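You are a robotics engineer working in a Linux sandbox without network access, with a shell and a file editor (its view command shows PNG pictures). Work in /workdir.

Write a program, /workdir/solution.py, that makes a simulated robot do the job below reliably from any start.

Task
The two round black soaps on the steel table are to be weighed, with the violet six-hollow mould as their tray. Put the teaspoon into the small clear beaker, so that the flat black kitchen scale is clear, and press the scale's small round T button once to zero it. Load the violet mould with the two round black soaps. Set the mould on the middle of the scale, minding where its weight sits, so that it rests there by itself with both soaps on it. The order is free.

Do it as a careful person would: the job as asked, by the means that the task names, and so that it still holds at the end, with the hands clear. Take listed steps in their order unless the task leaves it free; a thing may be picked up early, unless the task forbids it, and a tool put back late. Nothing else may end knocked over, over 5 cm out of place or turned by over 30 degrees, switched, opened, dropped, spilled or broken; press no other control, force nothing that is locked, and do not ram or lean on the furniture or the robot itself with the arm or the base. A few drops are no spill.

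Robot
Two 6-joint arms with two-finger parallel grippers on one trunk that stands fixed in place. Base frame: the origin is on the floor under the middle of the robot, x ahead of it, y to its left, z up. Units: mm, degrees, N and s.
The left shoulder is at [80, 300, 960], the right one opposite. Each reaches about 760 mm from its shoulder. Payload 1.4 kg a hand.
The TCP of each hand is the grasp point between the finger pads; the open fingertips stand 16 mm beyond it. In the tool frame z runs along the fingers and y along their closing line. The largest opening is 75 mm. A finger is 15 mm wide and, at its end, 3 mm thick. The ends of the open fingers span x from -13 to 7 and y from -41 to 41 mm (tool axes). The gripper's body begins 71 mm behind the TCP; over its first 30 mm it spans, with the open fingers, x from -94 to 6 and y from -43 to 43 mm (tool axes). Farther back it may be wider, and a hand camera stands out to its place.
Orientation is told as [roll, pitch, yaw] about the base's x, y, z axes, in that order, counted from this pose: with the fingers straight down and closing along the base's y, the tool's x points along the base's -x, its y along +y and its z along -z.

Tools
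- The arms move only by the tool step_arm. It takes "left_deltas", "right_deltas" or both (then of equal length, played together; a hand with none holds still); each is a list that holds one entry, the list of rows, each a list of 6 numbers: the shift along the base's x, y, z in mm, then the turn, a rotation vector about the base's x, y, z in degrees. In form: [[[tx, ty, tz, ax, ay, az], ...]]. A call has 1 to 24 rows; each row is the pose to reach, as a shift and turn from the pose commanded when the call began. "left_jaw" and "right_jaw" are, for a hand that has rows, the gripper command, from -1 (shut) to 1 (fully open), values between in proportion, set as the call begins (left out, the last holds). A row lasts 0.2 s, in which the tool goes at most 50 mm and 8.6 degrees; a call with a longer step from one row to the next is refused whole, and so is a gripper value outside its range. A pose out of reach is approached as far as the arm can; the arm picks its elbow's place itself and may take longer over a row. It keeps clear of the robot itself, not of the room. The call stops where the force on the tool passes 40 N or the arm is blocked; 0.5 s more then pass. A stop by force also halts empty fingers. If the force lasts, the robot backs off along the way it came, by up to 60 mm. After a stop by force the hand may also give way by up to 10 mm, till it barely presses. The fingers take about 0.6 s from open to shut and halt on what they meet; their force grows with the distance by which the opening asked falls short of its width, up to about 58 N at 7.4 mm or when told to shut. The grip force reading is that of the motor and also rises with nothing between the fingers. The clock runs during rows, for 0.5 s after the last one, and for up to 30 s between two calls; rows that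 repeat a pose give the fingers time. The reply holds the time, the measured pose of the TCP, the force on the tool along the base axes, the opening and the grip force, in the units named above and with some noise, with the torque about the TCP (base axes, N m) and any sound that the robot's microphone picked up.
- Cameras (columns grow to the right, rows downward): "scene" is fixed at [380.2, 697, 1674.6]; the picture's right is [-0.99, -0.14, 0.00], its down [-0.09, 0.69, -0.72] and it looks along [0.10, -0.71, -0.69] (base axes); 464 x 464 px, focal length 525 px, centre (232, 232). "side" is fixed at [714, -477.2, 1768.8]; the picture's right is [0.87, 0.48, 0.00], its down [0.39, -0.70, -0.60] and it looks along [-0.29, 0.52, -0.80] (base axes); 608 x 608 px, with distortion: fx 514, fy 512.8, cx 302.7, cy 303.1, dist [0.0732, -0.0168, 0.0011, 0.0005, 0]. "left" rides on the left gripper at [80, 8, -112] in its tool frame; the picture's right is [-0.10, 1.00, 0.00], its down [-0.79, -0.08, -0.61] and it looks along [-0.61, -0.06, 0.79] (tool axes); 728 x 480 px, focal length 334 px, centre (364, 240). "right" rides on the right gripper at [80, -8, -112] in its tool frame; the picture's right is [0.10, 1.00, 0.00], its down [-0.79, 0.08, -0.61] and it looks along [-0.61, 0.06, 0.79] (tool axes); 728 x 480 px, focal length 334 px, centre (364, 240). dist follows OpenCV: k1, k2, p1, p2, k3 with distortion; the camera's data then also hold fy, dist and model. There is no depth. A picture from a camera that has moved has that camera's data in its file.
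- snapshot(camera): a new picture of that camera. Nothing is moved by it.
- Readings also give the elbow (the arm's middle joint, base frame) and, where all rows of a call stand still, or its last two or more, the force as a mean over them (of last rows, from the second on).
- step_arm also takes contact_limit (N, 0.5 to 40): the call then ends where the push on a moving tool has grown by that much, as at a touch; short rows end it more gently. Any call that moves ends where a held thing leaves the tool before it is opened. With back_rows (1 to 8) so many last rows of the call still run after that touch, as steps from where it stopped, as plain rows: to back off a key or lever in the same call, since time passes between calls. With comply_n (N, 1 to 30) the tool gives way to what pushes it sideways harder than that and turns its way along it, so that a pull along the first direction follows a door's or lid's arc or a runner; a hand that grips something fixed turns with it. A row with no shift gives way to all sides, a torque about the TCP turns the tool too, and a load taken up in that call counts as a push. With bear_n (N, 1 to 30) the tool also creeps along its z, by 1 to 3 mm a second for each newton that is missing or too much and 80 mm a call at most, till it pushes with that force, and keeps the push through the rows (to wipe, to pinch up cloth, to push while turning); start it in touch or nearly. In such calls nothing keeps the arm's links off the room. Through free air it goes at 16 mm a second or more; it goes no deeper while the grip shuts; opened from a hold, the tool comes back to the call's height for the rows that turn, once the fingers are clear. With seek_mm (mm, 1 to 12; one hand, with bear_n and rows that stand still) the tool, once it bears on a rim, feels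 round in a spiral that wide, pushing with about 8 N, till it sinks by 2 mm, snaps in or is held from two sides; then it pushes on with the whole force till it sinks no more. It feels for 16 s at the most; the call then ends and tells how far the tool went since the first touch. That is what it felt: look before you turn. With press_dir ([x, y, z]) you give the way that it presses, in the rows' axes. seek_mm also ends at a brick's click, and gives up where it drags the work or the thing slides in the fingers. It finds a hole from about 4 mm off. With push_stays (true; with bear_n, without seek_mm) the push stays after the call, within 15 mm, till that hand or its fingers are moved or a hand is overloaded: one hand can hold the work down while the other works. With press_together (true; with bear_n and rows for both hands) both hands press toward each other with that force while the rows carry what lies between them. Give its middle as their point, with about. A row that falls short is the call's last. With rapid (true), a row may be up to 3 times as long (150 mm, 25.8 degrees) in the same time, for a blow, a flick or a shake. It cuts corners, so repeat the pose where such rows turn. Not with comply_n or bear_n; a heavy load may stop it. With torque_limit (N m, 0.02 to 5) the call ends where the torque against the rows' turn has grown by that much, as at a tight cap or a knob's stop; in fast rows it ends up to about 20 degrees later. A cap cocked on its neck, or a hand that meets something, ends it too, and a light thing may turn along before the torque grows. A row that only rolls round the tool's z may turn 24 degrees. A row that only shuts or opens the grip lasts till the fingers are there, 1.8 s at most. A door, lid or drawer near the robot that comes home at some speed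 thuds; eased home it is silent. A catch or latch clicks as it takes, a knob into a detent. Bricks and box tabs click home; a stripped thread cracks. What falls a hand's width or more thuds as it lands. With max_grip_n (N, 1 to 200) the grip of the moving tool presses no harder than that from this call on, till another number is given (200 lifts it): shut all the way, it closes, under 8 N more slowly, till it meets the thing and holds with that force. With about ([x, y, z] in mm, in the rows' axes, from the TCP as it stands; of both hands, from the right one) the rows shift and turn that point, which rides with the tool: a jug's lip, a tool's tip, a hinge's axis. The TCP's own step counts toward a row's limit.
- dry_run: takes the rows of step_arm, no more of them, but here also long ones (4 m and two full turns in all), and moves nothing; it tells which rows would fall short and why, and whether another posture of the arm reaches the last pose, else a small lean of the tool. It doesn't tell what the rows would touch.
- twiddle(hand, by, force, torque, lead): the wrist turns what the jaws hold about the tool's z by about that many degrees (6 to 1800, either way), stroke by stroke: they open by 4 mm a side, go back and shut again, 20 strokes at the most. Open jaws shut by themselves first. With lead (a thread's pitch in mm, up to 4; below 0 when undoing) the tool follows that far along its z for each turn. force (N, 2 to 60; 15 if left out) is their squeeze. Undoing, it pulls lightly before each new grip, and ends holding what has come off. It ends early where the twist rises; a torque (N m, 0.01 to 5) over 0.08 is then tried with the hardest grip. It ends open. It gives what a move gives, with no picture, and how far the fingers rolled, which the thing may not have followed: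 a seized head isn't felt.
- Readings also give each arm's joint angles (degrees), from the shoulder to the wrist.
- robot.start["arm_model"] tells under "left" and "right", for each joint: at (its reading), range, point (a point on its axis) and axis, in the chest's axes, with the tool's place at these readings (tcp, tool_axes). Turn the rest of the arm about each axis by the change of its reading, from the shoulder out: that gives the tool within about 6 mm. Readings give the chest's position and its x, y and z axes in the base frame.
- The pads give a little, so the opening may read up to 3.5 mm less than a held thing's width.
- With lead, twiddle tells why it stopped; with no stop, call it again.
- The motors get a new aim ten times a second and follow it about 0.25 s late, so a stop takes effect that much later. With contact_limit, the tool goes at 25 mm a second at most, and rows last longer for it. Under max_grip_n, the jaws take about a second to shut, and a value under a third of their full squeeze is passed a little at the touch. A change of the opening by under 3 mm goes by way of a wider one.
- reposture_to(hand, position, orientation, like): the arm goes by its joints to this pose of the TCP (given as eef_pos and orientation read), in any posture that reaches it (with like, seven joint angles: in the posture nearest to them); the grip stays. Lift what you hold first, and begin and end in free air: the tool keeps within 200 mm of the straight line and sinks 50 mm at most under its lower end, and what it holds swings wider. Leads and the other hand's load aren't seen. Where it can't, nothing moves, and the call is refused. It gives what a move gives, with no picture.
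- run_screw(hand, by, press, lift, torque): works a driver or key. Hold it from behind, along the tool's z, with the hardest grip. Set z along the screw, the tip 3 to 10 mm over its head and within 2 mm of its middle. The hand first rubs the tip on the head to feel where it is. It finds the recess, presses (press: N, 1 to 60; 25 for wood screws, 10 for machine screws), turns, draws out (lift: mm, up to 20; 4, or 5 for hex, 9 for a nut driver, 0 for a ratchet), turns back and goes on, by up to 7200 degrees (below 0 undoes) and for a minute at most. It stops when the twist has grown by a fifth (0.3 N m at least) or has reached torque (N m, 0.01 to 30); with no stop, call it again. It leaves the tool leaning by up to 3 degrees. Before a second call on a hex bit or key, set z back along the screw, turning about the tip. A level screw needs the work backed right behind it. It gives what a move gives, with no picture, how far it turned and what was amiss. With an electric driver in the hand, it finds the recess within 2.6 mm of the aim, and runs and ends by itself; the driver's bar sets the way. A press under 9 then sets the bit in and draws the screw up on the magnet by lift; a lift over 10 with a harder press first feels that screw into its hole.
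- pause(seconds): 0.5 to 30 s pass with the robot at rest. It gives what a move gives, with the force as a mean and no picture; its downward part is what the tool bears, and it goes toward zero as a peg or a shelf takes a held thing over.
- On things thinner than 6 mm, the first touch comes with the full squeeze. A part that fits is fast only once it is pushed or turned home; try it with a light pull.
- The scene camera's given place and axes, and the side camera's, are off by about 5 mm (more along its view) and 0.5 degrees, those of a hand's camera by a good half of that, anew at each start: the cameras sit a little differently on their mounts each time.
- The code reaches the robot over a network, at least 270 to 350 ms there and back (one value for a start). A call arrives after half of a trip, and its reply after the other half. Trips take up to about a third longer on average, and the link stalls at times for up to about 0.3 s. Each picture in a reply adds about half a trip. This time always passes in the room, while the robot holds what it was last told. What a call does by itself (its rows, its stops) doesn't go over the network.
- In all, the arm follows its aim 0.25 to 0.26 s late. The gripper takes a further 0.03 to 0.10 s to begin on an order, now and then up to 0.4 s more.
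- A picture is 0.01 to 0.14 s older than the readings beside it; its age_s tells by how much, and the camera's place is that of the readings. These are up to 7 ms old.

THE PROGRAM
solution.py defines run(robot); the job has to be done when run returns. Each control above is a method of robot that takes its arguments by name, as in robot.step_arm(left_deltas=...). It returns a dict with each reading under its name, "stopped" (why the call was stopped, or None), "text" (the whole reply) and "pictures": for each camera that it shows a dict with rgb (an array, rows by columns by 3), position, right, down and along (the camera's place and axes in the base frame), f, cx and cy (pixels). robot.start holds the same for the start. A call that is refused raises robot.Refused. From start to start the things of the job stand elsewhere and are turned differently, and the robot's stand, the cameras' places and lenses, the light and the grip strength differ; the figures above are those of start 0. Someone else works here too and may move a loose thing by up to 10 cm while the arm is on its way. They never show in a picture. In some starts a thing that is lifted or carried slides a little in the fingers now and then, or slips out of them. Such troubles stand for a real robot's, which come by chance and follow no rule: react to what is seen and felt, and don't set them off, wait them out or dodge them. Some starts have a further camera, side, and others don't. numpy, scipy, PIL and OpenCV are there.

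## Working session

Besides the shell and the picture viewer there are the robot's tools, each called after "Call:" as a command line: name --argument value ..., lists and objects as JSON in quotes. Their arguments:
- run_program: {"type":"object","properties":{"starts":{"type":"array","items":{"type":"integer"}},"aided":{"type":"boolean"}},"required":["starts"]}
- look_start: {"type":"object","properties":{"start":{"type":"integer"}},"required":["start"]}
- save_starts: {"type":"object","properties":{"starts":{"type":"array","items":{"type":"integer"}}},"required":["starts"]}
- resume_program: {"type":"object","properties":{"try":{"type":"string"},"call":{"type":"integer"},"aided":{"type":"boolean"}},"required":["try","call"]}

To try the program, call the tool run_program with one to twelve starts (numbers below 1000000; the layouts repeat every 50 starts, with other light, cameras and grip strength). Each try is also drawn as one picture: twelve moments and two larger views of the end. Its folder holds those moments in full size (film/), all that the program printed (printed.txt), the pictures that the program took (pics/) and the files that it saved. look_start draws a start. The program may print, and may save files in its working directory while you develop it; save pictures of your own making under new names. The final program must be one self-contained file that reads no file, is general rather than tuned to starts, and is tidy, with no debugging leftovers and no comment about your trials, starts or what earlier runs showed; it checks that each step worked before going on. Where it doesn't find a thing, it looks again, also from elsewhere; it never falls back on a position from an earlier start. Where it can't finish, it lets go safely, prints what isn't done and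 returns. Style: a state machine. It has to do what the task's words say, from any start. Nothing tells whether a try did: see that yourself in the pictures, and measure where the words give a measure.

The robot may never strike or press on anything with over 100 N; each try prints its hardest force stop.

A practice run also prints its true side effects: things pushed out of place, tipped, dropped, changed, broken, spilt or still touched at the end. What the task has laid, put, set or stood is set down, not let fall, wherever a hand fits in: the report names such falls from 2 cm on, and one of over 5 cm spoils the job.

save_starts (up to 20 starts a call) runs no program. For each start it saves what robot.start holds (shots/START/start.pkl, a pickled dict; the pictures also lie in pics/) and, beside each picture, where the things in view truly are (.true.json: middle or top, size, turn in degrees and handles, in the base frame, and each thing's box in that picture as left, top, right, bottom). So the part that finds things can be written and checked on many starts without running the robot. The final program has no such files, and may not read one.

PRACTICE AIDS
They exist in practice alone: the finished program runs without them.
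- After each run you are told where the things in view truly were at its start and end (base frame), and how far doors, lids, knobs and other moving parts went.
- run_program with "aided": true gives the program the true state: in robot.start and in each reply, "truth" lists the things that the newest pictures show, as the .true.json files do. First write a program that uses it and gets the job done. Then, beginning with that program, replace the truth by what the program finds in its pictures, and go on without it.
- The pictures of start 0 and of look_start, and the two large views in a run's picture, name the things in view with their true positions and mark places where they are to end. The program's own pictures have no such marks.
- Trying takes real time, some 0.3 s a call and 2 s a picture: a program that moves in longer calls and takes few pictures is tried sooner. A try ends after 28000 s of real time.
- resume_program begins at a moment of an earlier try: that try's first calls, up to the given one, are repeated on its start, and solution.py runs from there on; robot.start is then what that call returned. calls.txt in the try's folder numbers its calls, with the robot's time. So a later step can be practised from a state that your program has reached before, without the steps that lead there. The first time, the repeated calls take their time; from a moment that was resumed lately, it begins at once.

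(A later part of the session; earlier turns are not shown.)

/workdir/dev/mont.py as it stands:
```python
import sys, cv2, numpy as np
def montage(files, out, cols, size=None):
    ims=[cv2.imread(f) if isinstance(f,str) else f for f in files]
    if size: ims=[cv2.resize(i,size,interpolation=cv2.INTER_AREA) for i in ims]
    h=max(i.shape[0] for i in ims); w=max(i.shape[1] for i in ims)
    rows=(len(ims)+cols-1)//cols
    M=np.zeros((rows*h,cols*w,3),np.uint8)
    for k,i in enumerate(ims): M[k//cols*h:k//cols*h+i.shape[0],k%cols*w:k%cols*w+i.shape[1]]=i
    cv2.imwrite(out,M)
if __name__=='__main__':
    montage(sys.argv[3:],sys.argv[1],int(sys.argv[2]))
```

Call:
run_program --starts '[250,251,252,253,254,255,256,257,258,259,260,261]'

```text
start 250: the program ran to its end; ended at 257 s after 144 calls; force stops 0; side effects: none; picture: runs/047_start250/film.png
truly, at the start (base frame, mm): teaspoon middle [582.0, 136.0, 925.0], turned 50.0 degrees; lab beaker middle [575.0, 327.0, 947.0], turned -67.0 degrees; kitchen scale tare button middle [484.0, 95.0, 919.0], slid to -0.0 (shut 0.0, open 2.0); round charcoal soap middle [480.0, -280.0, 912.0], turned -90.0 degrees; left violet soap mould middle [520.0, -80.0, 915.0], turned 0.0 degrees; round charcoal soap middle [600.0, -280.0, 912.0], turned -90.0 degrees; kitchen scale pan top [588.0, 150.0, 918.0], turned -90.0 degrees; kitchen scale middle [570.0, 150.0, 909.0], turned -90.0 degrees
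truly, at the end (base frame, mm): teaspoon middle [590.0, 342.0, 970.0], turned -122.0 degrees; lab beaker middle [575.0, 327.0, 947.0], turned -67.0 degrees; kitchen scale tare button middle [484.0, 95.0, 919.0], slid to -0.0 (shut 0.0, open 2.0); round charcoal soap middle [600.0, 111.0, 960.0], turned -57.0 degrees; left violet soap mould middle [585.0, 146.0, 933.0], turned 9.0 degrees; round charcoal soap middle [587.0, 186.0, 960.0], turned -55.0 degrees; kitchen scale pan top [588.0, 150.0, 918.0], turned -90.0 degrees; kitchen scale middle [570.0, 150.0, 909.0], turned -90.0 degrees
truly, parts that move: kitchen scale tare button slides from 0 (shut) to 2 (open) mm: -0 at the start, -0 to 2 on the way, -0 at the end
Done.

start 251: the program ran to its end; ended at 1202 s after 717 calls; force stops 0; side effects: left violet soap mould was let fall 4 cm into its place; picture: runs/047_start251/film.png
truly, at the start (base frame, mm): teaspoon middle [622.0, 109.0, 925.0], turned -156.0 degrees; lab beaker middle [455.0, 442.0, 947.0], turned 13.0 degrees; kitchen scale tare button middle [484.0, 95.0, 919.0], slid to -0.0 (shut 0.0, open 2.0); round charcoal soap middle [480.0, -280.0, 912.0], turned -90.0 degrees; left violet soap mould middle [520.0, -80.0, 915.0], turned 0.0 degrees; round charcoal soap middle [600.0, -280.0, 912.0], turned -90.0 degrees; kitchen scale pan top [588.0, 150.0, 918.0], turned -90.0 degrees; kitchen scale middle [570.0, 150.0, 909.0], turned -90.0 degrees
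truly, at the end (base frame, mm): teaspoon middle [462.0, 463.0, 972.0], turned -128.0 degrees; lab beaker middle [455.0, 442.0, 947.0], turned 13.0 degrees; kitchen scale tare button middle [484.0, 95.0, 919.0], slid to -0.0 (shut 0.0, open 2.0); round charcoal soap middle [590.0, -82.0, 948.0], turned -60.0 degrees; left violet soap mould middle [579.0, -39.0, 924.0], turned 2.0 degrees; round charcoal soap middle [590.0, -8.0, 954.0], turned -57.0 degrees; kitchen scale pan top [588.0, 150.0, 918.0], turned -90.0 degrees; kitchen scale middle [570.0, 150.0, 909.0], turned -90.0 degrees
truly, parts that move: kitchen scale tare button slides from 0 (shut) to 2 (open) mm: -0 at the start, -0 to 2 on the way, -0 at the end; induction plate heat dial turns from 210 (shut) to 0 (open) degrees: 210 at the start, 210 to 210 on the way, 210 at the end
clear_scale: the left arm was stopped: stopped in row 4 (left hand): the held thing left the tool; the commanded pose is now the measured one
set_mould: the mould is not held well (0.1 mm)
recover: the soap 2 is not to be seen
load_soap: the soap 2 is not to be seen
load_soap: the soap 2 is not to be seen
load_soap: the soap 2 is not to be seen
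load_soap: the soap 2 is not to be seen
load_soap: the soap 2 is not to be seen
load_soap: the soap 2 is not to be seen
load_soap: the soap 2 is not to be seen
load_soap: the soap 2 is not to be seen
load_soap: the soap 2 is not to be seen
load_soap: the soap 2 is not to be seen
load_soap: the soap 2 is not to be seen
load_soap: the soap 2 is not to be seen
Not done: loading the mould with both soaps
Not done: setting the mould on the middle of the scale
Not done: the last check

start 252: the program ran to its end; ended at 279 s after 163 calls; force stops 0; side effects: none; picture: runs/047_start252/film.png
truly, at the start (base frame, mm): teaspoon middle [622.0, 128.0, 925.0], turned 119.0 degrees; lab beaker middle [452.0, 356.0, 947.0], turned -168.0 degrees; kitchen scale tare button middle [484.0, 45.0, 919.0], slid to -0.0 (shut 0.0, open 2.0); round charcoal soap middle [480.0, -330.0, 912.0], turned -90.0 degrees; left violet soap mould middle [520.0, -130.0, 915.0], turned 0.0 degrees; round charcoal soap middle [600.0, -330.0, 912.0], turned -90.0 degrees; kitchen scale pan top [588.0, 100.0, 918.0], turned -90.0 degrees; kitchen scale middle [570.0, 100.0, 909.0], turned -90.0 degrees
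truly, at the end (base frame, mm): teaspoon middle [466.0, 369.0, 971.0], turned -163.0 degrees; lab beaker middle [452.0, 356.0, 947.0], turned -168.0 degrees; kitchen scale tare button middle [484.0, 45.0, 919.0], slid to -0.0 (shut 0.0, open 2.0); round charcoal soap middle [603.0, 64.0, 960.0], turned -46.0 degrees; left violet soap mould middle [586.0, 100.0, 933.0], turned 10.0 degrees; round charcoal soap middle [587.0, 141.0, 960.0], turned -53.0 degrees; kitchen scale pan top [588.0, 100.0, 918.0], turned -90.0 degrees; kitchen scale middle [570.0, 100.0, 909.0], turned -90.0 degrees
truly, parts that move: kitchen scale tare button slides from 0 (shut) to 2 (open) mm: -0 at the start, -0 to 2 on the way, -0 at the end; blender's run key slides from 0 (shut) to 2 (open) mm: -0 at the start, -0 to -0 on the way, -0 at the end
Done.

start 253: the program ran to its end; ended at 365 s after 201 calls; force stops 0; side effects: none; picture: runs/047_start253/film.png
truly, at the start (base frame, mm): teaspoon middle [556.0, 98.0, 925.0], turned -174.0 degrees; lab beaker middle [467.0, 223.0, 947.0], turned -140.0 degrees; kitchen scale tare button middle [484.0, -5.0, 919.0], slid to -0.0 (shut 0.0, open 2.0); round charcoal soap middle [480.0, -380.0, 912.0], turned -90.0 degrees; left violet soap mould middle [520.0, -180.0, 915.0], turned 0.0 degrees; round charcoal soap middle [600.0, -380.0, 912.0], turned -90.0 degrees; kitchen scale pan top [588.0, 50.0, 918.0], turned -90.0 degrees; kitchen scale middle [570.0, 50.0, 909.0], turned -90.0 degrees
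truly, at the end (base frame, mm): teaspoon middle [460.0, 217.0, 964.0], turned 48.0 degrees; lab beaker middle [467.0, 223.0, 947.0], turned -140.0 degrees; kitchen scale tare button middle [484.0, -5.0, 919.0], slid to -0.0 (shut 0.0, open 2.0); round charcoal soap middle [605.0, 18.0, 960.0], turned -41.0 degrees; left violet soap mould middle [590.0, 55.0, 933.0], turned 10.0 degrees; round charcoal soap middle [590.0, 96.0, 960.0], turned -52.0 degrees; kitchen scale pan top [588.0, 50.0, 918.0], turned -90.0 degrees; kitchen scale middle [570.0, 50.0, 909.0], turned -90.0 degrees
truly, parts that move: kitchen scale tare button slides from 0 (shut) to 2 (open) mm: -0 at the start, -0 to 2 on the way, -0 at the end
insert_spoon: the right arm was stopped: stopped in row 22 (right hand): the held thing left the tool; the commanded pose is now the measured one
Done.

start 254: the program ran to its end; ended at 371 s after 225 calls; force stops 0; side effects: none; picture: runs/047_start254/film.png
truly, at the start (base frame, mm): teaspoon middle [612.0, 74.0, 925.0], turned 12.0 degrees; lab beaker middle [515.0, 307.0, 947.0], turned -51.0 degrees; kitchen scale tare button middle [484.0, 45.0, 919.0], slid to -0.0 (shut 0.0, open 2.0); round charcoal soap middle [480.0, -330.0, 912.0], turned -90.0 degrees; left violet soap mould middle [520.0, -130.0, 915.0], turned 0.0 degrees; round charcoal soap middle [600.0, -330.0, 912.0], turned -90.0 degrees; kitchen scale pan top [588.0, 100.0, 918.0], turned -90.0 degrees; kitchen scale middle [570.0, 100.0, 909.0], turned -90.0 degrees
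truly, at the end (base frame, mm): teaspoon middle [527.0, 324.0, 971.0], turned -128.0 degrees; lab beaker middle [515.0, 308.0, 947.0], turned -51.0 degrees; kitchen scale tare button middle [484.0, 45.0, 919.0], slid to -0.0 (shut 0.0, open 2.0); round charcoal soap middle [604.0, 58.0, 960.0], turned -56.0 degrees; left violet soap mould middle [587.0, 99.0, 933.0], turned 10.0 degrees; round charcoal soap middle [592.0, 130.0, 960.0], turned -52.0 degrees; kitchen scale pan top [588.0, 100.0, 918.0], turned -90.0 degrees; kitchen scale middle [570.0, 100.0, 909.0], turned -90.0 degrees
truly, parts that move: kitchen scale tare button slides from 0 (shut) to 2 (open) mm: -0 at the start, -0 to 2 on the way, -0 at the end
load_soap: the right arm was stopped: stopped in row 8 (right hand): the held thing left the tool; the commanded pose is now the measured one
load_soap: the right arm was stopped: stopped in row 8 (right hand): the held thing left the tool; the commanded pose is now the measured one
set_mould: the mould is not held well (0.0 mm)
Done.

start 255: the program ran to its end; ended at 241 s after 145 calls; force stops 0; side effects: none; picture: runs/047_start255/film.png
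truly, at the start (base frame, mm): teaspoon middle [553.0, 180.0, 925.0], turned -28.0 degrees; lab beaker middle [473.0, 423.0, 947.0], turned -124.0 degrees; kitchen scale tare button middle [484.0, 95.0, 919.0], slid to -0.0 (shut 0.0, open 2.0); round charcoal soap middle [480.0, -280.0, 912.0], turned -90.0 degrees; left violet soap mould middle [520.0, -80.0, 915.0], turned 0.0 degrees; round charcoal soap middle [600.0, -280.0, 912.0], turned -90.0 degrees; kitchen scale pan top [588.0, 150.0, 918.0], turned -90.0 degrees; kitchen scale middle [570.0, 150.0, 909.0], turned -90.0 degrees
truly, at the end (base frame, mm): teaspoon middle [469.0, 429.0, 964.0], turned -67.0 degrees; lab beaker middle [473.0, 424.0, 947.0], turned -125.0 degrees; kitchen scale tare button middle [484.0, 95.0, 919.0], slid to -0.0 (shut 0.0, open 2.0); round charcoal soap middle [598.0, 112.0, 960.0], turned -63.0 degrees; left violet soap mould middle [583.0, 148.0, 933.0], turned 9.0 degrees; round charcoal soap middle [586.0, 190.0, 960.0], turned -55.0 degrees; kitchen scale pan top [588.0, 150.0, 918.0], turned -90.0 degrees; kitchen scale middle [570.0, 150.0, 909.0], turned -90.0 degrees
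truly, parts that move: kitchen scale tare button slides from 0 (shut) to 2 (open) mm: -0 at the start, -0 to 2 on the way, -0 at the end
Done.

start 256: the program ran to its end; ended at 286 s after 159 calls; force stops 0; side effects: none; picture: runs/047_start256/film.png
truly, at the start (base frame, mm): teaspoon middle [616.0, 64.0, 925.0], turned 154.0 degrees; lab beaker middle [480.0, 271.0, 947.0], turned 31.0 degrees; kitchen scale tare button middle [484.0, 45.0, 919.0], slid to -0.0 (shut 0.0, open 2.0); round charcoal soap middle [480.0, -330.0, 912.0], turned -90.0 degrees; left violet soap mould middle [520.0, -130.0, 915.0], turned 0.0 degrees; round charcoal soap middle [600.0, -330.0, 912.0], turned -90.0 degrees; kitchen scale pan top [588.0, 100.0, 918.0], turned -90.0 degrees; kitchen scale middle [570.0, 100.0, 909.0], turned -90.0 degrees
truly, at the end (base frame, mm): teaspoon middle [494.0, 257.0, 969.0], turned 123.0 degrees; lab beaker middle [481.0, 271.0, 947.0], turned 31.0 degrees; kitchen scale tare button middle [484.0, 45.0, 919.0], slid to -0.0 (shut 0.0, open 2.0); round charcoal soap middle [604.0, 63.0, 960.0], turned -56.0 degrees; left violet soap mould middle [587.0, 98.0, 933.0], turned 9.0 degrees; round charcoal soap middle [589.0, 139.0, 960.0], turned -53.0 degrees; kitchen scale middle [570.0, 100.0, 909.0], turned -90.0 degrees
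truly, parts that move: kitchen scale tare button slides from 0 (shut) to 2 (open) mm: -0 at the start, -0 to 2 on the way, -0 at the end
Done.

start 257: the program ran to its end; ended at 307 s after 178 calls; force stops 0; side effects: none; picture: runs/047_start257/film.png
truly, at the start (base frame, mm): teaspoon middle [639.0, 108.0, 925.0], turned -54.0 degrees; lab beaker middle [523.0, 353.0, 947.0], turned 65.0 degrees; kitchen scale tare button middle [484.0, 45.0, 919.0], slid to -0.0 (shut 0.0, open 2.0); round charcoal soap middle [480.0, -330.0, 912.0], turned -90.0 degrees; left violet soap mould middle [520.0, -130.0, 915.0], turned 0.0 degrees; round charcoal soap middle [600.0, -330.0, 912.0], turned -90.0 degrees; kitchen scale pan top [588.0, 100.0, 918.0], turned -90.0 degrees; kitchen scale middle [570.0, 100.0, 909.0], turned -90.0 degrees
truly, at the end (base frame, mm): teaspoon middle [515.0, 338.0, 967.0], turned 54.0 degrees; lab beaker middle [523.0, 353.0, 947.0], turned 65.0 degrees; kitchen scale tare button middle [484.0, 45.0, 919.0], slid to -0.0 (shut 0.0, open 2.0); round charcoal soap middle [609.0, 57.0, 960.0], turned -46.0 degrees; left violet soap mould middle [592.0, 98.0, 933.0], turned 10.0 degrees; round charcoal soap middle [601.0, 131.0, 960.0], turned -52.0 degrees; kitchen scale pan top [588.0, 100.0, 918.0], turned -90.0 degrees; kitchen scale middle [570.0, 100.0, 909.0], turned -90.0 degrees
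truly, parts that move: kitchen scale tare button slides from 0 (shut) to 2 (open) mm: -0 at the start, -0 to 2 on the way, -0 at the end
set_mould: the mould is not held well (0.2 mm)
Done.

start 258: the program ran to its end; ended at 249 s after 140 calls; force stops 0; side effects: none; picture: runs/047_start258/film.png
truly, at the start (base frame, mm): teaspoon middle [598.0, 2.0, 925.0], turned -9.0 degrees; lab beaker middle [575.0, 334.0, 947.0], turned -14.0 degrees; kitchen scale tare button middle [484.0, -5.0, 919.0], slid to -0.0 (shut 0.0, open 2.0); round charcoal soap middle [480.0, -380.0, 912.0], turned -90.0 degrees; left violet soap mould middle [520.0, -180.0, 915.0], turned 0.0 degrees; round charcoal soap middle [600.0, -380.0, 912.0], turned -90.0 degrees; kitchen scale pan top [588.0, 50.0, 918.0], turned -90.0 degrees; kitchen scale middle [570.0, 50.0, 909.0], turned -90.0 degrees
truly, at the end (base frame, mm): teaspoon middle [569.0, 334.0, 964.0], turned 13.0 degrees; lab beaker middle [575.0, 334.0, 947.0], turned -14.0 degrees; kitchen scale tare button middle [484.0, -5.0, 919.0], slid to -0.0 (shut 0.0, open 2.0); round charcoal soap middle [605.0, 17.0, 960.0], turned -43.0 degrees; left violet soap mould middle [585.0, 52.0, 933.0], turned 11.0 degrees; round charcoal soap middle [587.0, 94.0, 960.0], turned -50.0 degrees; kitchen scale pan top [588.0, 50.0, 918.0], turned -90.0 degrees; kitchen scale middle [570.0, 50.0, 909.0], turned -90.0 degrees
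truly, parts that move: kitchen scale tare button slides from 0 (shut) to 2 (open) mm: -0 at the start, -0 to 2 on the way, -0 at the end
Done.

start 259: the program ran to its end; ended at 374 s after 206 calls; force stops 0; side effects: none; picture: runs/047_start259/film.png
truly, at the start (base frame, mm): teaspoon middle [502.0, 131.0, 925.0], turned -158.0 degrees; lab beaker middle [584.0, 333.0, 947.0], turned -51.0 degrees; kitchen scale tare button middle [434.0, 45.0, 919.0], slid to -0.0 (shut 0.0, open 2.0); round charcoal soap middle [430.0, -330.0, 912.0], turned -90.0 degrees; left violet soap mould middle [470.0, -130.0, 915.0], turned 0.0 degrees; round charcoal soap middle [550.0, -330.0, 912.0], turned -90.0 degrees; kitchen scale pan top [538.0, 100.0, 918.0], turned -90.0 degrees; kitchen scale middle [520.0, 100.0, 909.0], turned -90.0 degrees; splash goggles middle [716.0, 491.0, 919.0], turned -87.0 degrees
truly, at the end (base frame, mm): teaspoon middle [597.0, 317.0, 969.0], turned 125.0 degrees; lab beaker middle [584.0, 333.0, 947.0], turned -51.0 degrees; kitchen scale tare button middle [434.0, 45.0, 919.0], slid to -0.0 (shut 0.0, open 2.0); round charcoal soap middle [549.0, 64.0, 960.0], turned -58.0 degrees; left violet soap mould middle [532.0, 100.0, 933.0], turned 10.0 degrees; round charcoal soap middle [542.0, 143.0, 960.0], turned -45.0 degrees; kitchen scale pan top [538.0, 100.0, 918.0], turned -90.0 degrees; kitchen scale middle [520.0, 100.0, 909.0], turned -90.0 degrees
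truly, parts that move: kitchen scale tare button slides from 0 (shut) to 2 (open) mm: -0 at the start, -0 to 2 on the way, -0 at the end; induction plate heat dial turns from 210 (shut) to 0 (open) degrees: 210 at the start, 210 to 210 on the way, 210 at the end
insert_spoon: the beaker is out of reach with this grip
set_mould: the left arm was stopped: stopped in row 8 (left hand): the held thing left the tool; the commanded pose is now the measured one
Done.

start 260: the program ran to its end; ended at 367 s after 202 calls; force stops 0; side effects: none; picture: runs/047_start260/film.png
truly, at the start (base frame, mm): teaspoon middle [596.0, 73.0, 925.0], turned -169.0 degrees; lab beaker middle [612.0, 354.0, 947.0], turned 35.0 degrees; kitchen scale tare button middle [534.0, 45.0, 919.0], slid to -0.0 (shut 0.0, open 2.0); round charcoal soap middle [530.0, -330.0, 912.0], turned -90.0 degrees; left violet soap mould middle [570.0, -130.0, 915.0], turned 0.0 degrees; round charcoal soap middle [650.0, -330.0, 912.0], turned -90.0 degrees; kitchen scale pan top [638.0, 100.0, 918.0], turned -90.0 degrees; kitchen scale middle [620.0, 100.0, 909.0], turned -90.0 degrees; splash goggles middle [816.0, 491.0, 919.0], turned -87.0 degrees
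truly, at the end (base frame, mm): teaspoon middle [619.0, 361.0, 964.0], turned -148.0 degrees; lab beaker middle [612.0, 354.0, 947.0], turned 34.0 degrees; kitchen scale tare button middle [534.0, 45.0, 919.0], slid to -0.0 (shut 0.0, open 2.0); round charcoal soap middle [649.0, 59.0, 960.0], turned -58.0 degrees; left violet soap mould middle [633.0, 97.0, 933.0], turned 9.0 degrees; round charcoal soap middle [635.0, 138.0, 960.0], turned -55.0 degrees; kitchen scale pan top [638.0, 100.0, 918.0], turned -90.0 degrees; kitchen scale middle [620.0, 100.0, 909.0], turned -90.0 degrees
truly, parts that move: kitchen scale tare button slides from 0 (shut) to 2 (open) mm: -0 at the start, -0 to 2 on the way, -0 at the end; blender's run key slides from 0 (shut) to 2 (open) mm: -0 at the start, -0 to -0 on the way, -0 at the end
clear_scale: the left arm was stopped: stopped in row 11 (left hand): the held thing left the tool; the commanded pose is now the measured one
Done.

start 261: the program ran to its end; ended at 243 s after 136 calls; force stops 0; side effects: none; picture: runs/047_start261/film.png
truly, at the start (base frame, mm): teaspoon middle [600.0, 121.0, 925.0], turned -3.0 degrees; lab beaker middle [555.0, 291.0, 947.0], turned -10.0 degrees; kitchen scale tare button middle [484.0, 95.0, 919.0], slid to -0.0 (shut 0.0, open 2.0); round charcoal soap middle [480.0, -280.0, 912.0], turned -90.0 degrees; left violet soap mould middle [520.0, -80.0, 915.0], turned 0.0 degrees; round charcoal soap middle [600.0, -280.0, 912.0], turned -90.0 degrees; kitchen scale pan top [588.0, 150.0, 918.0], turned -90.0 degrees; kitchen scale middle [570.0, 150.0, 909.0], turned -90.0 degrees
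truly, at the end (base frame, mm): teaspoon middle [493.0, 331.0, 970.0], turned -130.0 degrees; lab beaker middle [479.0, 313.0, 947.0], turned -8.0 degrees; kitchen scale tare button middle [484.0, 95.0, 919.0], slid to -0.0 (shut 0.0, open 2.0); round charcoal soap middle [601.0, 112.0, 960.0], turned -62.0 degrees; left violet soap mould middle [585.0, 147.0, 933.0], turned 10.0 degrees; round charcoal soap middle [587.0, 187.0, 960.0], turned -53.0 degrees; kitchen scale pan top [588.0, 150.0, 918.0], turned -90.0 degrees; kitchen scale middle [570.0, 150.0, 909.0], turned -90.0 degrees
truly, parts that move: kitchen scale tare button slides from 0 (shut) to 2 (open) mm: -0 at the start, -0 to 2 on the way, -0 at the end; blender's run key slides from 0 (shut) to 2 (open) mm: -0 at the start, -0 to -0 on the way, -0 at the end
Done.
```

```bash
cd /workdir; cmp solution.py dev/final_047.py && echo same; grep -n "" runs/047_start251/calls.txt | sed -n '150,215p' | cut -c1-130; ls runs/047_start251/pics | grep png | sed -n '45,85p' | tr '\n' ' '
```

```text
same
150:150 279.1 s step_arm
151:151 279.4 s snapshot
152:152 281.7 s step_arm
153:153 282.1 s snapshot
154:154 286.5 s step_arm
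155:155 287.7 s step_arm
156:156 289.6 s step_arm
157:157 291.4 s step_arm
158:158 291.7 s snapshot
159:159 292.2 s snapshot
160:160 295.6 s step_arm
161:161 298.7 s step_arm
162:162 299.1 s snapshot
163:163 300.9 s step_arm
164:164 301.2 s snapshot
165:165 304.3 s step_arm
166:166 309.1 s step_arm
167:167 309.4 s snapshot
168:168 311.7 s step_arm
169:169 312.9 s step_arm
170:170 314.2 s step_arm
171:171 314.5 s snapshot
172:172 316.1 s step_arm
173:173 317.3 s step_arm
174:174 318.6 s step_arm
175:175 319.8 s step_arm
176:176 321.6 s step_arm
177:177 322.9 s step_arm
178:178 325.1 s step_arm
179:179 327.4 s step_arm
180:180 330.1 s step_arm
181:181 332.7 s step_arm
182:182 336.8 s step_arm
183:183 337.2 s snapshot
184:184 337.7 s snapshot
185:185 341.3 s step_arm
186:186 341.6 s snapshot
187:187 343.3 s step_arm
188:188 343.7 s snapshot
189:189 346.1 s step_arm
190:190 346.4 s snapshot
191:191 348.9 s step_arm
192:192 349.2 s snapshot
193:193 352.4 s step_arm
194:194 352.8 s snapshot
195:195 353.3 s snapshot
196:196 358.9 s step_arm
197:197 359.2 s snapshot
198:198 362.0 s step_arm
199:199 362.3 s snapshot
200:200 366.2 s step_arm
201:201 366.6 s snapshot
202:202 369.1 s step_arm
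203:203 369.5 s snapshot
204:204 372.2 s step_arm
205:205 372.6 s snapshot
206:206 375.4 s step_arm
207:207 375.8 s snapshot
208:208 378.9 s step_arm
209:209 379.2 s snapshot
210:210 381.7 s step_arm
211:211 382.1 s snapshot
212:212 386.3 s step_arm
213:213 388.9 s step_arm
214:214 389.3 s snapshot
215:215 391.8 s step_arm
148_side.png 150_right.png 152_right.png 154_right.png 166_right.png 172_right.png 173_scene.png 174_side.png 177_left.png 179_left.png 185_scene.png 186_side.png 189_right.png 191_right.png 195_left.png 199_left.png 212_scene.png 213_side.png 215_right.png 217_right.png 219_right.png 221_right.png 223_scene.png 224_side.png 226_left.png 228_left.png 230_left.png 232_left.png 235_left.png 237_left.png 239_left.png 241_left.png 244_right.png 246_right.png 249_right.png 251_right.png 253_right.png 255_right.png 257_scene.png 258_side.png 259_scene.png 
```

View /workdir/runs/047_start251/film.png

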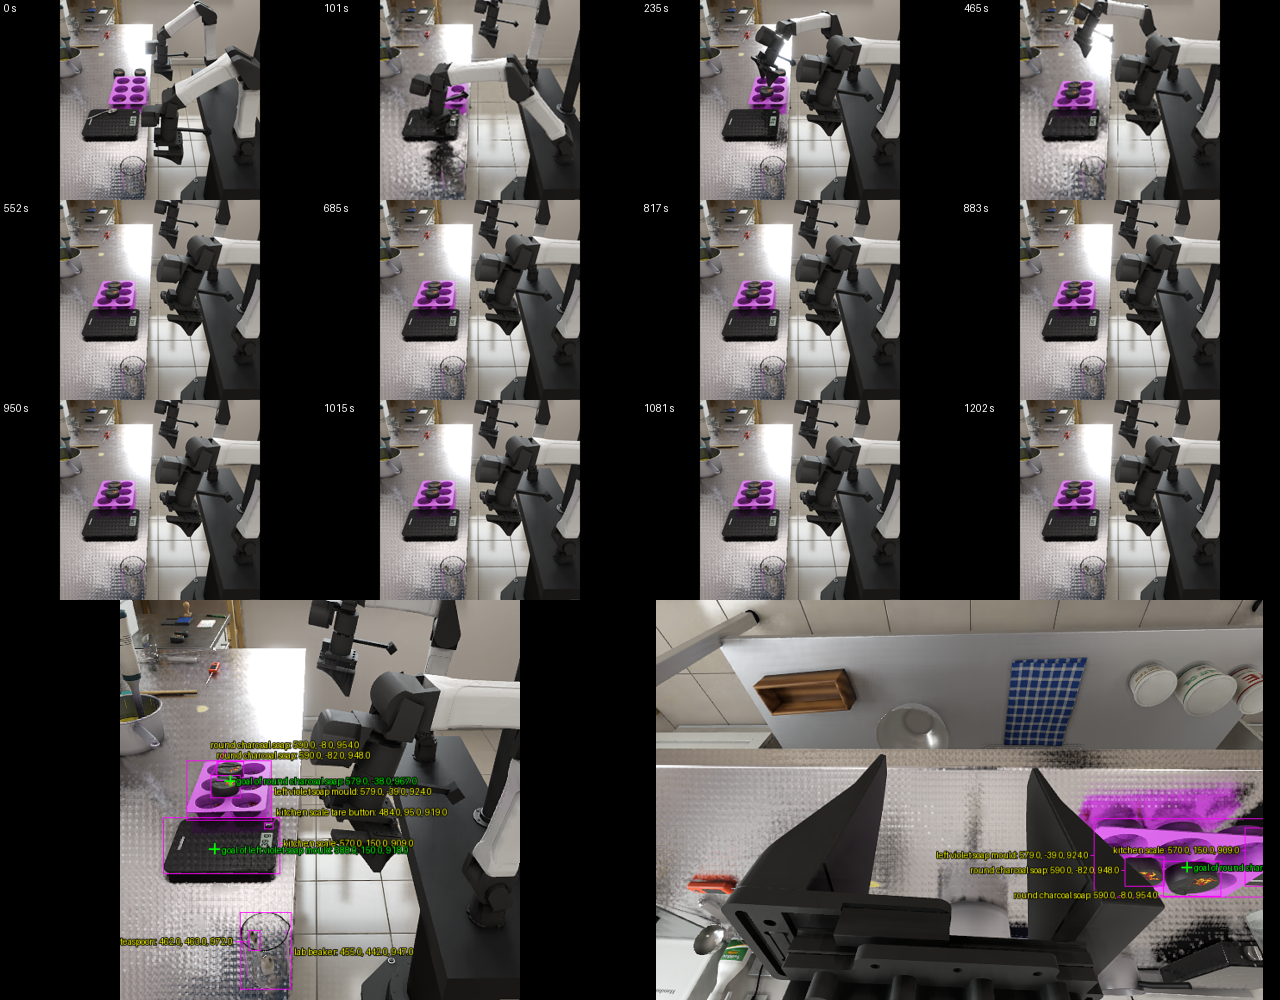

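```bash
cd /workdir/dev; python3 fin.py 047; ls /workdir/runs/047_start251 /workdir/runs/047_start251/pics | head -80; cmp /workdir/solution.py /workdir/dev/final_047.py && echo same
```

```text
/workdir/runs/047_start251:
calls.txt
film
film.png
pics
printed.txt
solution.py

/workdir/runs/047_start251/pics:
000_left.json
000_left.png
000_right.json
000_right.png
000_scene.json
000_scene.png
000_side.json
000_side.png
006_scene.json
006_scene.png
007_side.json
007_side.png
009_left.json
009_left.png
010_scene.json
010_scene.png
011_side.json
011_side.png
013_left.json
013_left.png
016_left.json
016_left.png
020_right.json
020_right.png
021_scene.json
021_scene.png
022_side.json
022_side.png
024_right.json
024_right.png
027_right.json
027_right.png
031_left.json
031_left.png
034_left.json
034_left.png
037_left.json
037_left.png
048_left.json
048_left.png
057_left.json
057_left.png
060_left.json
060_left.png
062_left.json
062_left.png
074_scene.json
074_scene.png
075_side.json
075_side.png
077_right.json
077_right.png
081_left.json
081_left.png
085_right.json
085_right.png
087_right.json
087_right.png
091_left.json
091_left.png
094_left.json
094_left.png
099_left.json
099_left.png
109_scene.json
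109_scene.png
110_side.json
110_side.png
118_scene.json
118_scene.png
119_side.json
same
```

View /workdir/dev/m.png

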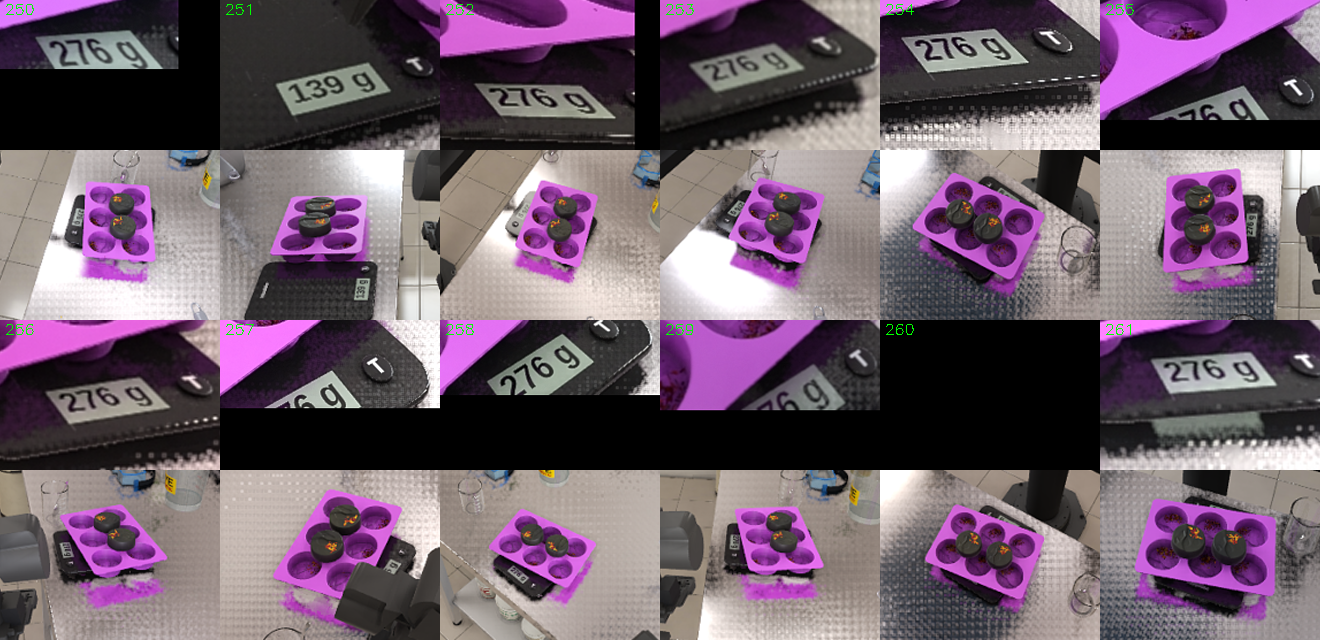

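```bash
cd /workdir; cat src/e_world.py
```

```text
# ---------------------------------------------------------------- the world as it is believed to be

TABLE = 900.0
WORK_AREA = (np.array([590.0, 20, TABLE]), (220, 540))


class Hold(namedtuple("Hold", "name frame origin")):
    """A held thing, its frame in the tool's, and its pose when the hand is back where it took it."""

    def swung(self, frame):
        return Hold(self.name, frame, self.origin @ inverse(self.frame) @ frame)


class World:
    """Both arms, the cameras and the things.

    Sets of things: known (its place is), faint (it shows only as a change in the overview),
    fallen (it may lie any way up) and as_fallen (no hand has laid it where it is)."""

    def __init__(self, robot):
        self.robot, self.belief = robot, Belief()
        self.belief.set("table", TABLE, [2.0])
        self.arms = {hand: Arm(robot, self.belief, hand) for hand in HANDS}
        self.fixed = {camera: None for camera in robot.start["pictures"] if camera not in HANDS}
        self.first, self.known, self.faint = None, set(), set()
        self.fallen, self.as_fallen, self.spoon_spots = set(), set(), []
        self.looks = {name: KINDS[kind_of(name)] for name in THINGS}
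        for hand, arm in self.arms.items():
            View(hand, robot.start["pictures"][hand], self.belief, arm).fit_fingers()

    def place(self, name):
        return place_of(self.belief, name)

    def height(self, name):
        return self.belief.get(name)[3]

    def put(self, name, T, sigma=4.0):
        """Believe a thing to rest at about this place and heading, level or propped up on another."""
        yaw, kind = heading(T[:3, 0]), kind_of(name)
        foot = footprint(kind) @ spin(2, yaw).T
        ground = self.ground(T[:3, 3] + foot, name)
        rests = np.tile([ground[0], 0, 0], (5, 1))
        if np.ptp(ground) > 1:
            planes = np.c_[np.ones(len(foot)), np.radians(foot[:, :2])]
            middles = 0.2 * np.array([0 * X, X, -X, Y, -Y]) * SIZES[kind][:3] @ spin(2, yaw).T
            rests = np.array([linprog([1, *np.radians(middle[:2])], -planes, -ground, bounds=(None, None)).x
                              for middle in middles])
        doubt = 0.5 * np.ptp(rests, axis=0) + 0.3 * np.abs(rests[0, 1:]).max() + [0.4, 0.01, 0.01]
        turned = sigma if len(KINDS[kind].yaws) > 1 else 0.01
        self.belief.set(name, [*T[:2, 3], yaw, *rests[0]], [sigma, sigma, turned, *doubt])
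        self.known.add(name)

    def over(self, name, points):
        """How far outside a thing's footprint the points lie; below 0 inside."""
        return gap_to(SIZES[kind_of(name)], apply(inverse(self.place(name)), points) * [1, 1, 0] - 999 * Z)

    def mould_touches_scale(self):
        if not {"mould", "scale"} <= self.known:
            return False
        return self.over("scale", apply(self.place("mould"), footprint("mould"))).min() < 0

    def clicks(self):
        return sum(arm.clicks for arm in self.arms.values())

    def ground(self, points, name):
        """The height over the table at which a thing would rest at these points."""
        height = np.zeros(np.shape(points)[:-1])
        for support in {"scale": (), "beaker": (), "mould": ("scale",)}.get(name, ("scale", "mould")):
            if support in self.known:
                frame = self.place(support)
                top = self.height(support) + SIZES[support][3] - (points - frame[:3, 3])[..., :2] @ frame[:2, 2]
                height = np.where(self.over(support, points) < 0, top, height)
        return height

    def room(self, *skip):
        """What a hand has to keep clear of.

        Till the tall beaker is found it may stand anywhere, and a spoon that is not elsewhere may stick out of it."""
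        held = {arm.held.name for arm in self.arms.values() if arm.held}
        solids = [(self.place(name), kind_of(name)) for name in sorted(self.known - set(skip))]
        if "spoon" not in self.known | held:
            solids += [(frame, "handle") for frame, kind in solids if kind == "beaker"]
        unseen = "beaker" not in self.known | set(skip) and not held
        return Room(self.belief.get("table")[0] + (SIZES["beaker"][3] if unseen else 0), solids)

    def picture(self, camera):
        """A new picture, with the robot and what it holds masked out; the overview keeps the slim spoon."""
        view = View(camera, self.robot.snapshot(camera=camera)["pictures"][camera], self.belief, self.arms.get(camera))
        for arm in self.arms.values():
            if arm is view.arm:
                view.hide_fingers()
            else:
                joints = np.c_[arm.chain.skeleton(arm.q), [55, 55, 45, 45]]
                links = [beads(a, b, 8) for a, b in zip(joints, joints[1:])]
                view.hide_balls(np.vstack(links + [moved_balls(arm.true_pose(), whole_hand(arm.width))]))
            if arm.held and (view.arm or arm.held.name != "spoon"):
                view.hide_thing(arm.held.name, arm.true_pose() @ arm.held.frame)
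        return view

    def track(self, view, name, **options):
        """Whether a thing shows where it is believed to be. If so, the belief learns from it."""
        frame, eye = self.place(name), view.camera()[:3, 3]
        in_front, outline = self.room(name, "beaker", "spoon"), []
        for edges in self.looks[name].outline(apply(inverse(frame), eye)):
            points = apply(frame, edges.points)
            rays = points[:, None] + unit(eye - points)[:, None] * np.arange(6, 200, 8)[:, None]
            outline.append(edges.only(in_front.distance(rays).min(1) > 0))
        if view.fit_thing(name, outline, needed=self.looks[name].share, **options):
            return True
        return self.on_mould(name) and self.covered(view, name, frame[None, :3, 3])[0] > 0.85

    def overturned(self, name):
        return self.looks[name] is not KINDS[kind_of(name)]

    def on_mould(self, name):
        return name in SOAPS and "mould" in self.known and self.over("mould", self.place(name)[:3, 3]) < -22

    def covered(self, view, name, spots):
        """How much of the mould's violet is hidden where a soap would hide it at each of these spots."""
        mould, eye = self.place("mould"), view.camera()[:3, 3]
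        points = spots[:, None] + np.vstack([ring(10 * Z, radius)[:-1:8] for radius in (9, 20)])
        rays = points - eye
        behind = eye + rays * ((apply(mould, 30 * Z) - eye) @ mould[:3, 2] / (rays @ mould[:3, 2]))[..., None]
        pixels = view.project(points)
        usable = view.sees(pixels) & (self.over("mould", behind) < -3)
        for other in self.known & set(SOAPS) - {name}:
            middle = self.place(other)[:3, 3] + 12 * Z
            usable &= np.linalg.norm(np.cross(unit(rays), middle - eye), axis=-1) > 38
        black = usable & (view.sample(view.feature("violet"), pixels) < 1.1)
        return black.sum(1) / np.maximum(usable.sum(1), 12)

    def search_hollows(self, view, name):
        """Look for a soap that has sunk askew into the mould."""
        grid = np.stack(combinations(np.arange(-60, 61, 4), np.arange(-100, 101, 4), 30), 1)
        spots = apply(self.place("mould"), grid)
        shares = self.covered(view, name, spots)
        if shares.max() > 0.9:
            middle, spots = spots[shares.argmax()], spots[shares > 0.9]
            for _ in range(3):
                middle = spots[np.linalg.norm(spots - middle, axis=1) < 20].mean(0)
            self.put(name, pose(middle))
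        return name in self.known

    def allowed(self, name, points, height):
        """Whether a thing can stand at these points, this high over the table."""
        free = np.abs(self.ground(points, name) - height) < 3.5
        if name == "spoon":
            free &= self.over("scale", points) < -10
        props = {"scale" if name == "mould" else "mould"} if name in self.fallen else set()
        for other in self.known - {name, "spoon"} - props:
            if -3 < height - self.height(other) < SIZES[kind_of(other)][3] - 3:
                free &= self.over(other, points) > min(SIZES[kind_of(name)][:2]) - 14
        return free

    def candidates(self, view, name, centre, reach):
        """The best matches of a thing in a picture, each as (score, pose, looks).

        The area is searched in tiles, over each of which the line of sight changes little."""
        sides, found = [KINDS[kind_of(name)]], []
        if name in self.fallen and kind_of(name) in OVERTURNED:
            sides.append(OVERTURNED[kind_of(name)])
        tiles = np.ceil(np.multiply(reach, 3.5) / np.linalg.norm(view.camera()[:3, 3] - centre)).astype(int)
        half = np.divide(reach, tiles)
        sample = np.stack(combinations(*np.linspace(-half, half, 12).T, [0]), 1)
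        for index in np.ndindex(*tiles):
            middle = np.r_[centre[:2] + (2 * np.array(index) + 1 - tiles) * half, TABLE]
            for height, kind in product(6 * np.unique((self.ground(middle + sample, name) / 6).round()), sides):
                grid, scores = view.scores(kind, middle + height * Z, half + 4)
                best = np.where(self.allowed(name, grid, height), scores.max(0), -1)
                i, j = np.unravel_index(best.argmax(), best.shape)
                found.append((best[i, j], pose(grid[i, j], spin(2, kind.yaws[scores[:, i, j].argmax()])), kind))
        return sorted(found, key=lambda match: -match[0])

    def search(self, view, name, centre, reach):
        """Look for a thing anew in a part of the picture."""
        self.known.discard(name)
        for score, T, kind in self.candidates(view, name, centre, reach)[:3 + 3 * (name in self.fallen)]:
            if score > kind.score:
                self.looks[name] = kind
                self.put(name, T, 10.0)
                if self.track(view, name, reach=10 if view.arm else 5):
                    return True
                self.known.discard(name)
        return name in SOAPS and name in self.fallen and "mould" in self.known and self.search_hollows(view, name)

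    def overview(self):
        """New pictures of the fixed cameras."""
        self.fixed = {camera: self.picture(camera) for camera in self.fixed}
        self.first = self.first or self.fixed
        return list(self.fixed.values())

    def change(self, points):
        """How much the overview has changed at these points since the first one, from 0 to 1; 0.3 where hidden."""
        total, count = 0.003, 0.01
        for view, first in zip(self.fixed.values(), self.first.values()):
            step = view.feature("light") - first.feature("light")
            step = cv2.medianBlur(np.minimum(np.abs(step - np.median(step)) * 5, 1), 3)
            pixels = view.project(points)
            seen = view.sees(pixels) & first.sees(pixels)
            total, count = total + seen * view.sample(step, pixels, 0), count + seen
        return total / count

    def spoon_has_swung(self, arm):
        """Whether the overview shows that the held spoon has swung far round in the fingers. If so, the hold learns."""
        swing, aside = combinations(np.arange(-45, 46, 3), np.arange(-12, 13, 3))
        frames, hand = pinch(12 * Z, spin(1, swing) @ spin(2, aside), 12 * Z) @ arm.held.frame, arm.true_pose()
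        on, *around = (self.change(apply(hand @ frames, line)).mean(1) for line in spoon_lines())
        scores = on - np.mean(around, 0)
        strayed = np.linalg.norm(apply(hand @ (frames - arm.held.frame), [48, 0, 7])[:, :2], axis=1)
        if scores.max() < scores[strayed < 16].max() + 0.2:
            return False
        arm.held = arm.held.swung(frames[scores.argmax()])
        return True

    def spoon_shows_in_beaker(self, view):
        """Whether the beaker's bottom is no longer plain in a close view, and the overview has changed just over it."""
        foot = self.place("beaker")[:3, 3]
        pixels = view.project(np.vstack([ring(foot, radius) for radius in range(2, 19, 2)]))
        light = view.sample(cv2.medianBlur(view.feature("light"), 5), pixels, 0)
        middles = np.vstack([25 * Z, ring(25 * Z, 10)[:-1:12]])
        bowl = np.stack(combinations([-6, 0, 6], [-6, 0, 6], np.arange(-12, 13, 6)), 1)
        change = self.change(foot + middles[:, None] + bowl).mean(1).max()
        return np.ptp(np.percentile(light, [4, 96])) > 0.115 and change > 0.2

    def signs_of_spoon(self, close, points):
        """How much these points have changed in the overview and stand out in a close view, from 0 to 1."""
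        change, pixels = self.change(points), close.project(points)
        on_scale = close.sees(pixels) & (self.over("scale", points) < -3) & (points[..., 2] > TABLE + 18)
        for name in ("scale", "mould"):
            close.hide_thing(name, self.place(name), 10)
        marks = np.where(on_scale | close.sees(pixels), close.sample(close.marks(), pixels), change)
        return np.float32(0.4 * change + 0.6 * marks)

    def spot_spoon(self, close):
        """Look for the spoon on the table, or with its bowl propped on the scale. Tried spots count for less.

        Against the steel it has no clear edges, so its whole shape is matched, each part at its height."""
        centre, (half_x, half_y) = WORK_AREA
        grid = centre + np.moveaxis(np.mgrid[-half_x:half_x:2, -half_y:half_y:2, :1], 0, -1)[:, :, 0]
        signs = self.signs_of_spoon(close, np.array([grid + height * Z for height in (3, 6, 9, 16, 26)]))
        turns = spin(2, KINDS["spoon"].yaws)
        scores = np.zeros((len(turns), *grid.shape[:2]), np.float32)
        for score, R in zip(scores, turns):
            propped = self.over("scale", grid + 48 * R[:, 0]) < 0
            bowl, *handle = (np.where(propped, *(cv2.filter2D(signs[layer], -1, stencil) for layer in layers))
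                             for layers, stencil in zip(((4, 1), (4, 2), (3, 1), (1, 0)), spoon_stencils(R)))
            score += np.sqrt(np.maximum(bowl, 0) * np.maximum(np.mean(handle, 0), 0))
            score *= self.over("scale", grid - 60 * propped[..., None] * R[:, 0]) > 0
            score *= self.over("mould", grid + 48 * R[:, 0]) > 0
        scores *= (scores > 0.2) * (1 - sum(np.linalg.norm(grid - spot, axis=-1) < 30 for spot in self.spoon_spots) / 4)
        k, i, j = np.unravel_index(scores.argmax(), scores.shape)
        if scores[k, i, j] > 0:
            self.spoon_spots.append(grid[i, j])
            self.put("spoon", pose(grid[i, j], turns[k]))
            self.faint.add("spoon")
            self.looks["spoon"] = KINDS["spoon"]
        return "spoon" in self.known

    def spot(self, name):
        """Whether a fixed camera shows a thing, where it was or elsewhere."""
        views = self.overview()
        if name in self.known and any([self.track(view, name) for view in views]):
            return True
        return any(self.search(view, name, *WORK_AREA) for view in views)

    def first_place(self, name):
        """Where the pictures of the start show a thing, which someone may have moved since."""
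        here = self.place(name)[:3, 3]
        views = [View(camera, self.robot.start["pictures"][camera], self.belief) for camera in self.fixed]
        matches = [self.candidates(view, name, here, (110, 110))[0] for view in views]
        score, T, kind = max(matches, key=lambda match: match[0])
        return T[:3, 3] if score > kind.score else here

    def check(self, view):
        """The known things that a picture shows in their places."""
        return {name for name in THINGS if name in self.known - self.faint and self.track(view, name)}

    def check_overview(self):
        return set().union(*(self.check(view) for view in self.overview()))

    def look(self, camera):
        view = self.picture(camera)
        return view, self.check(view)
```

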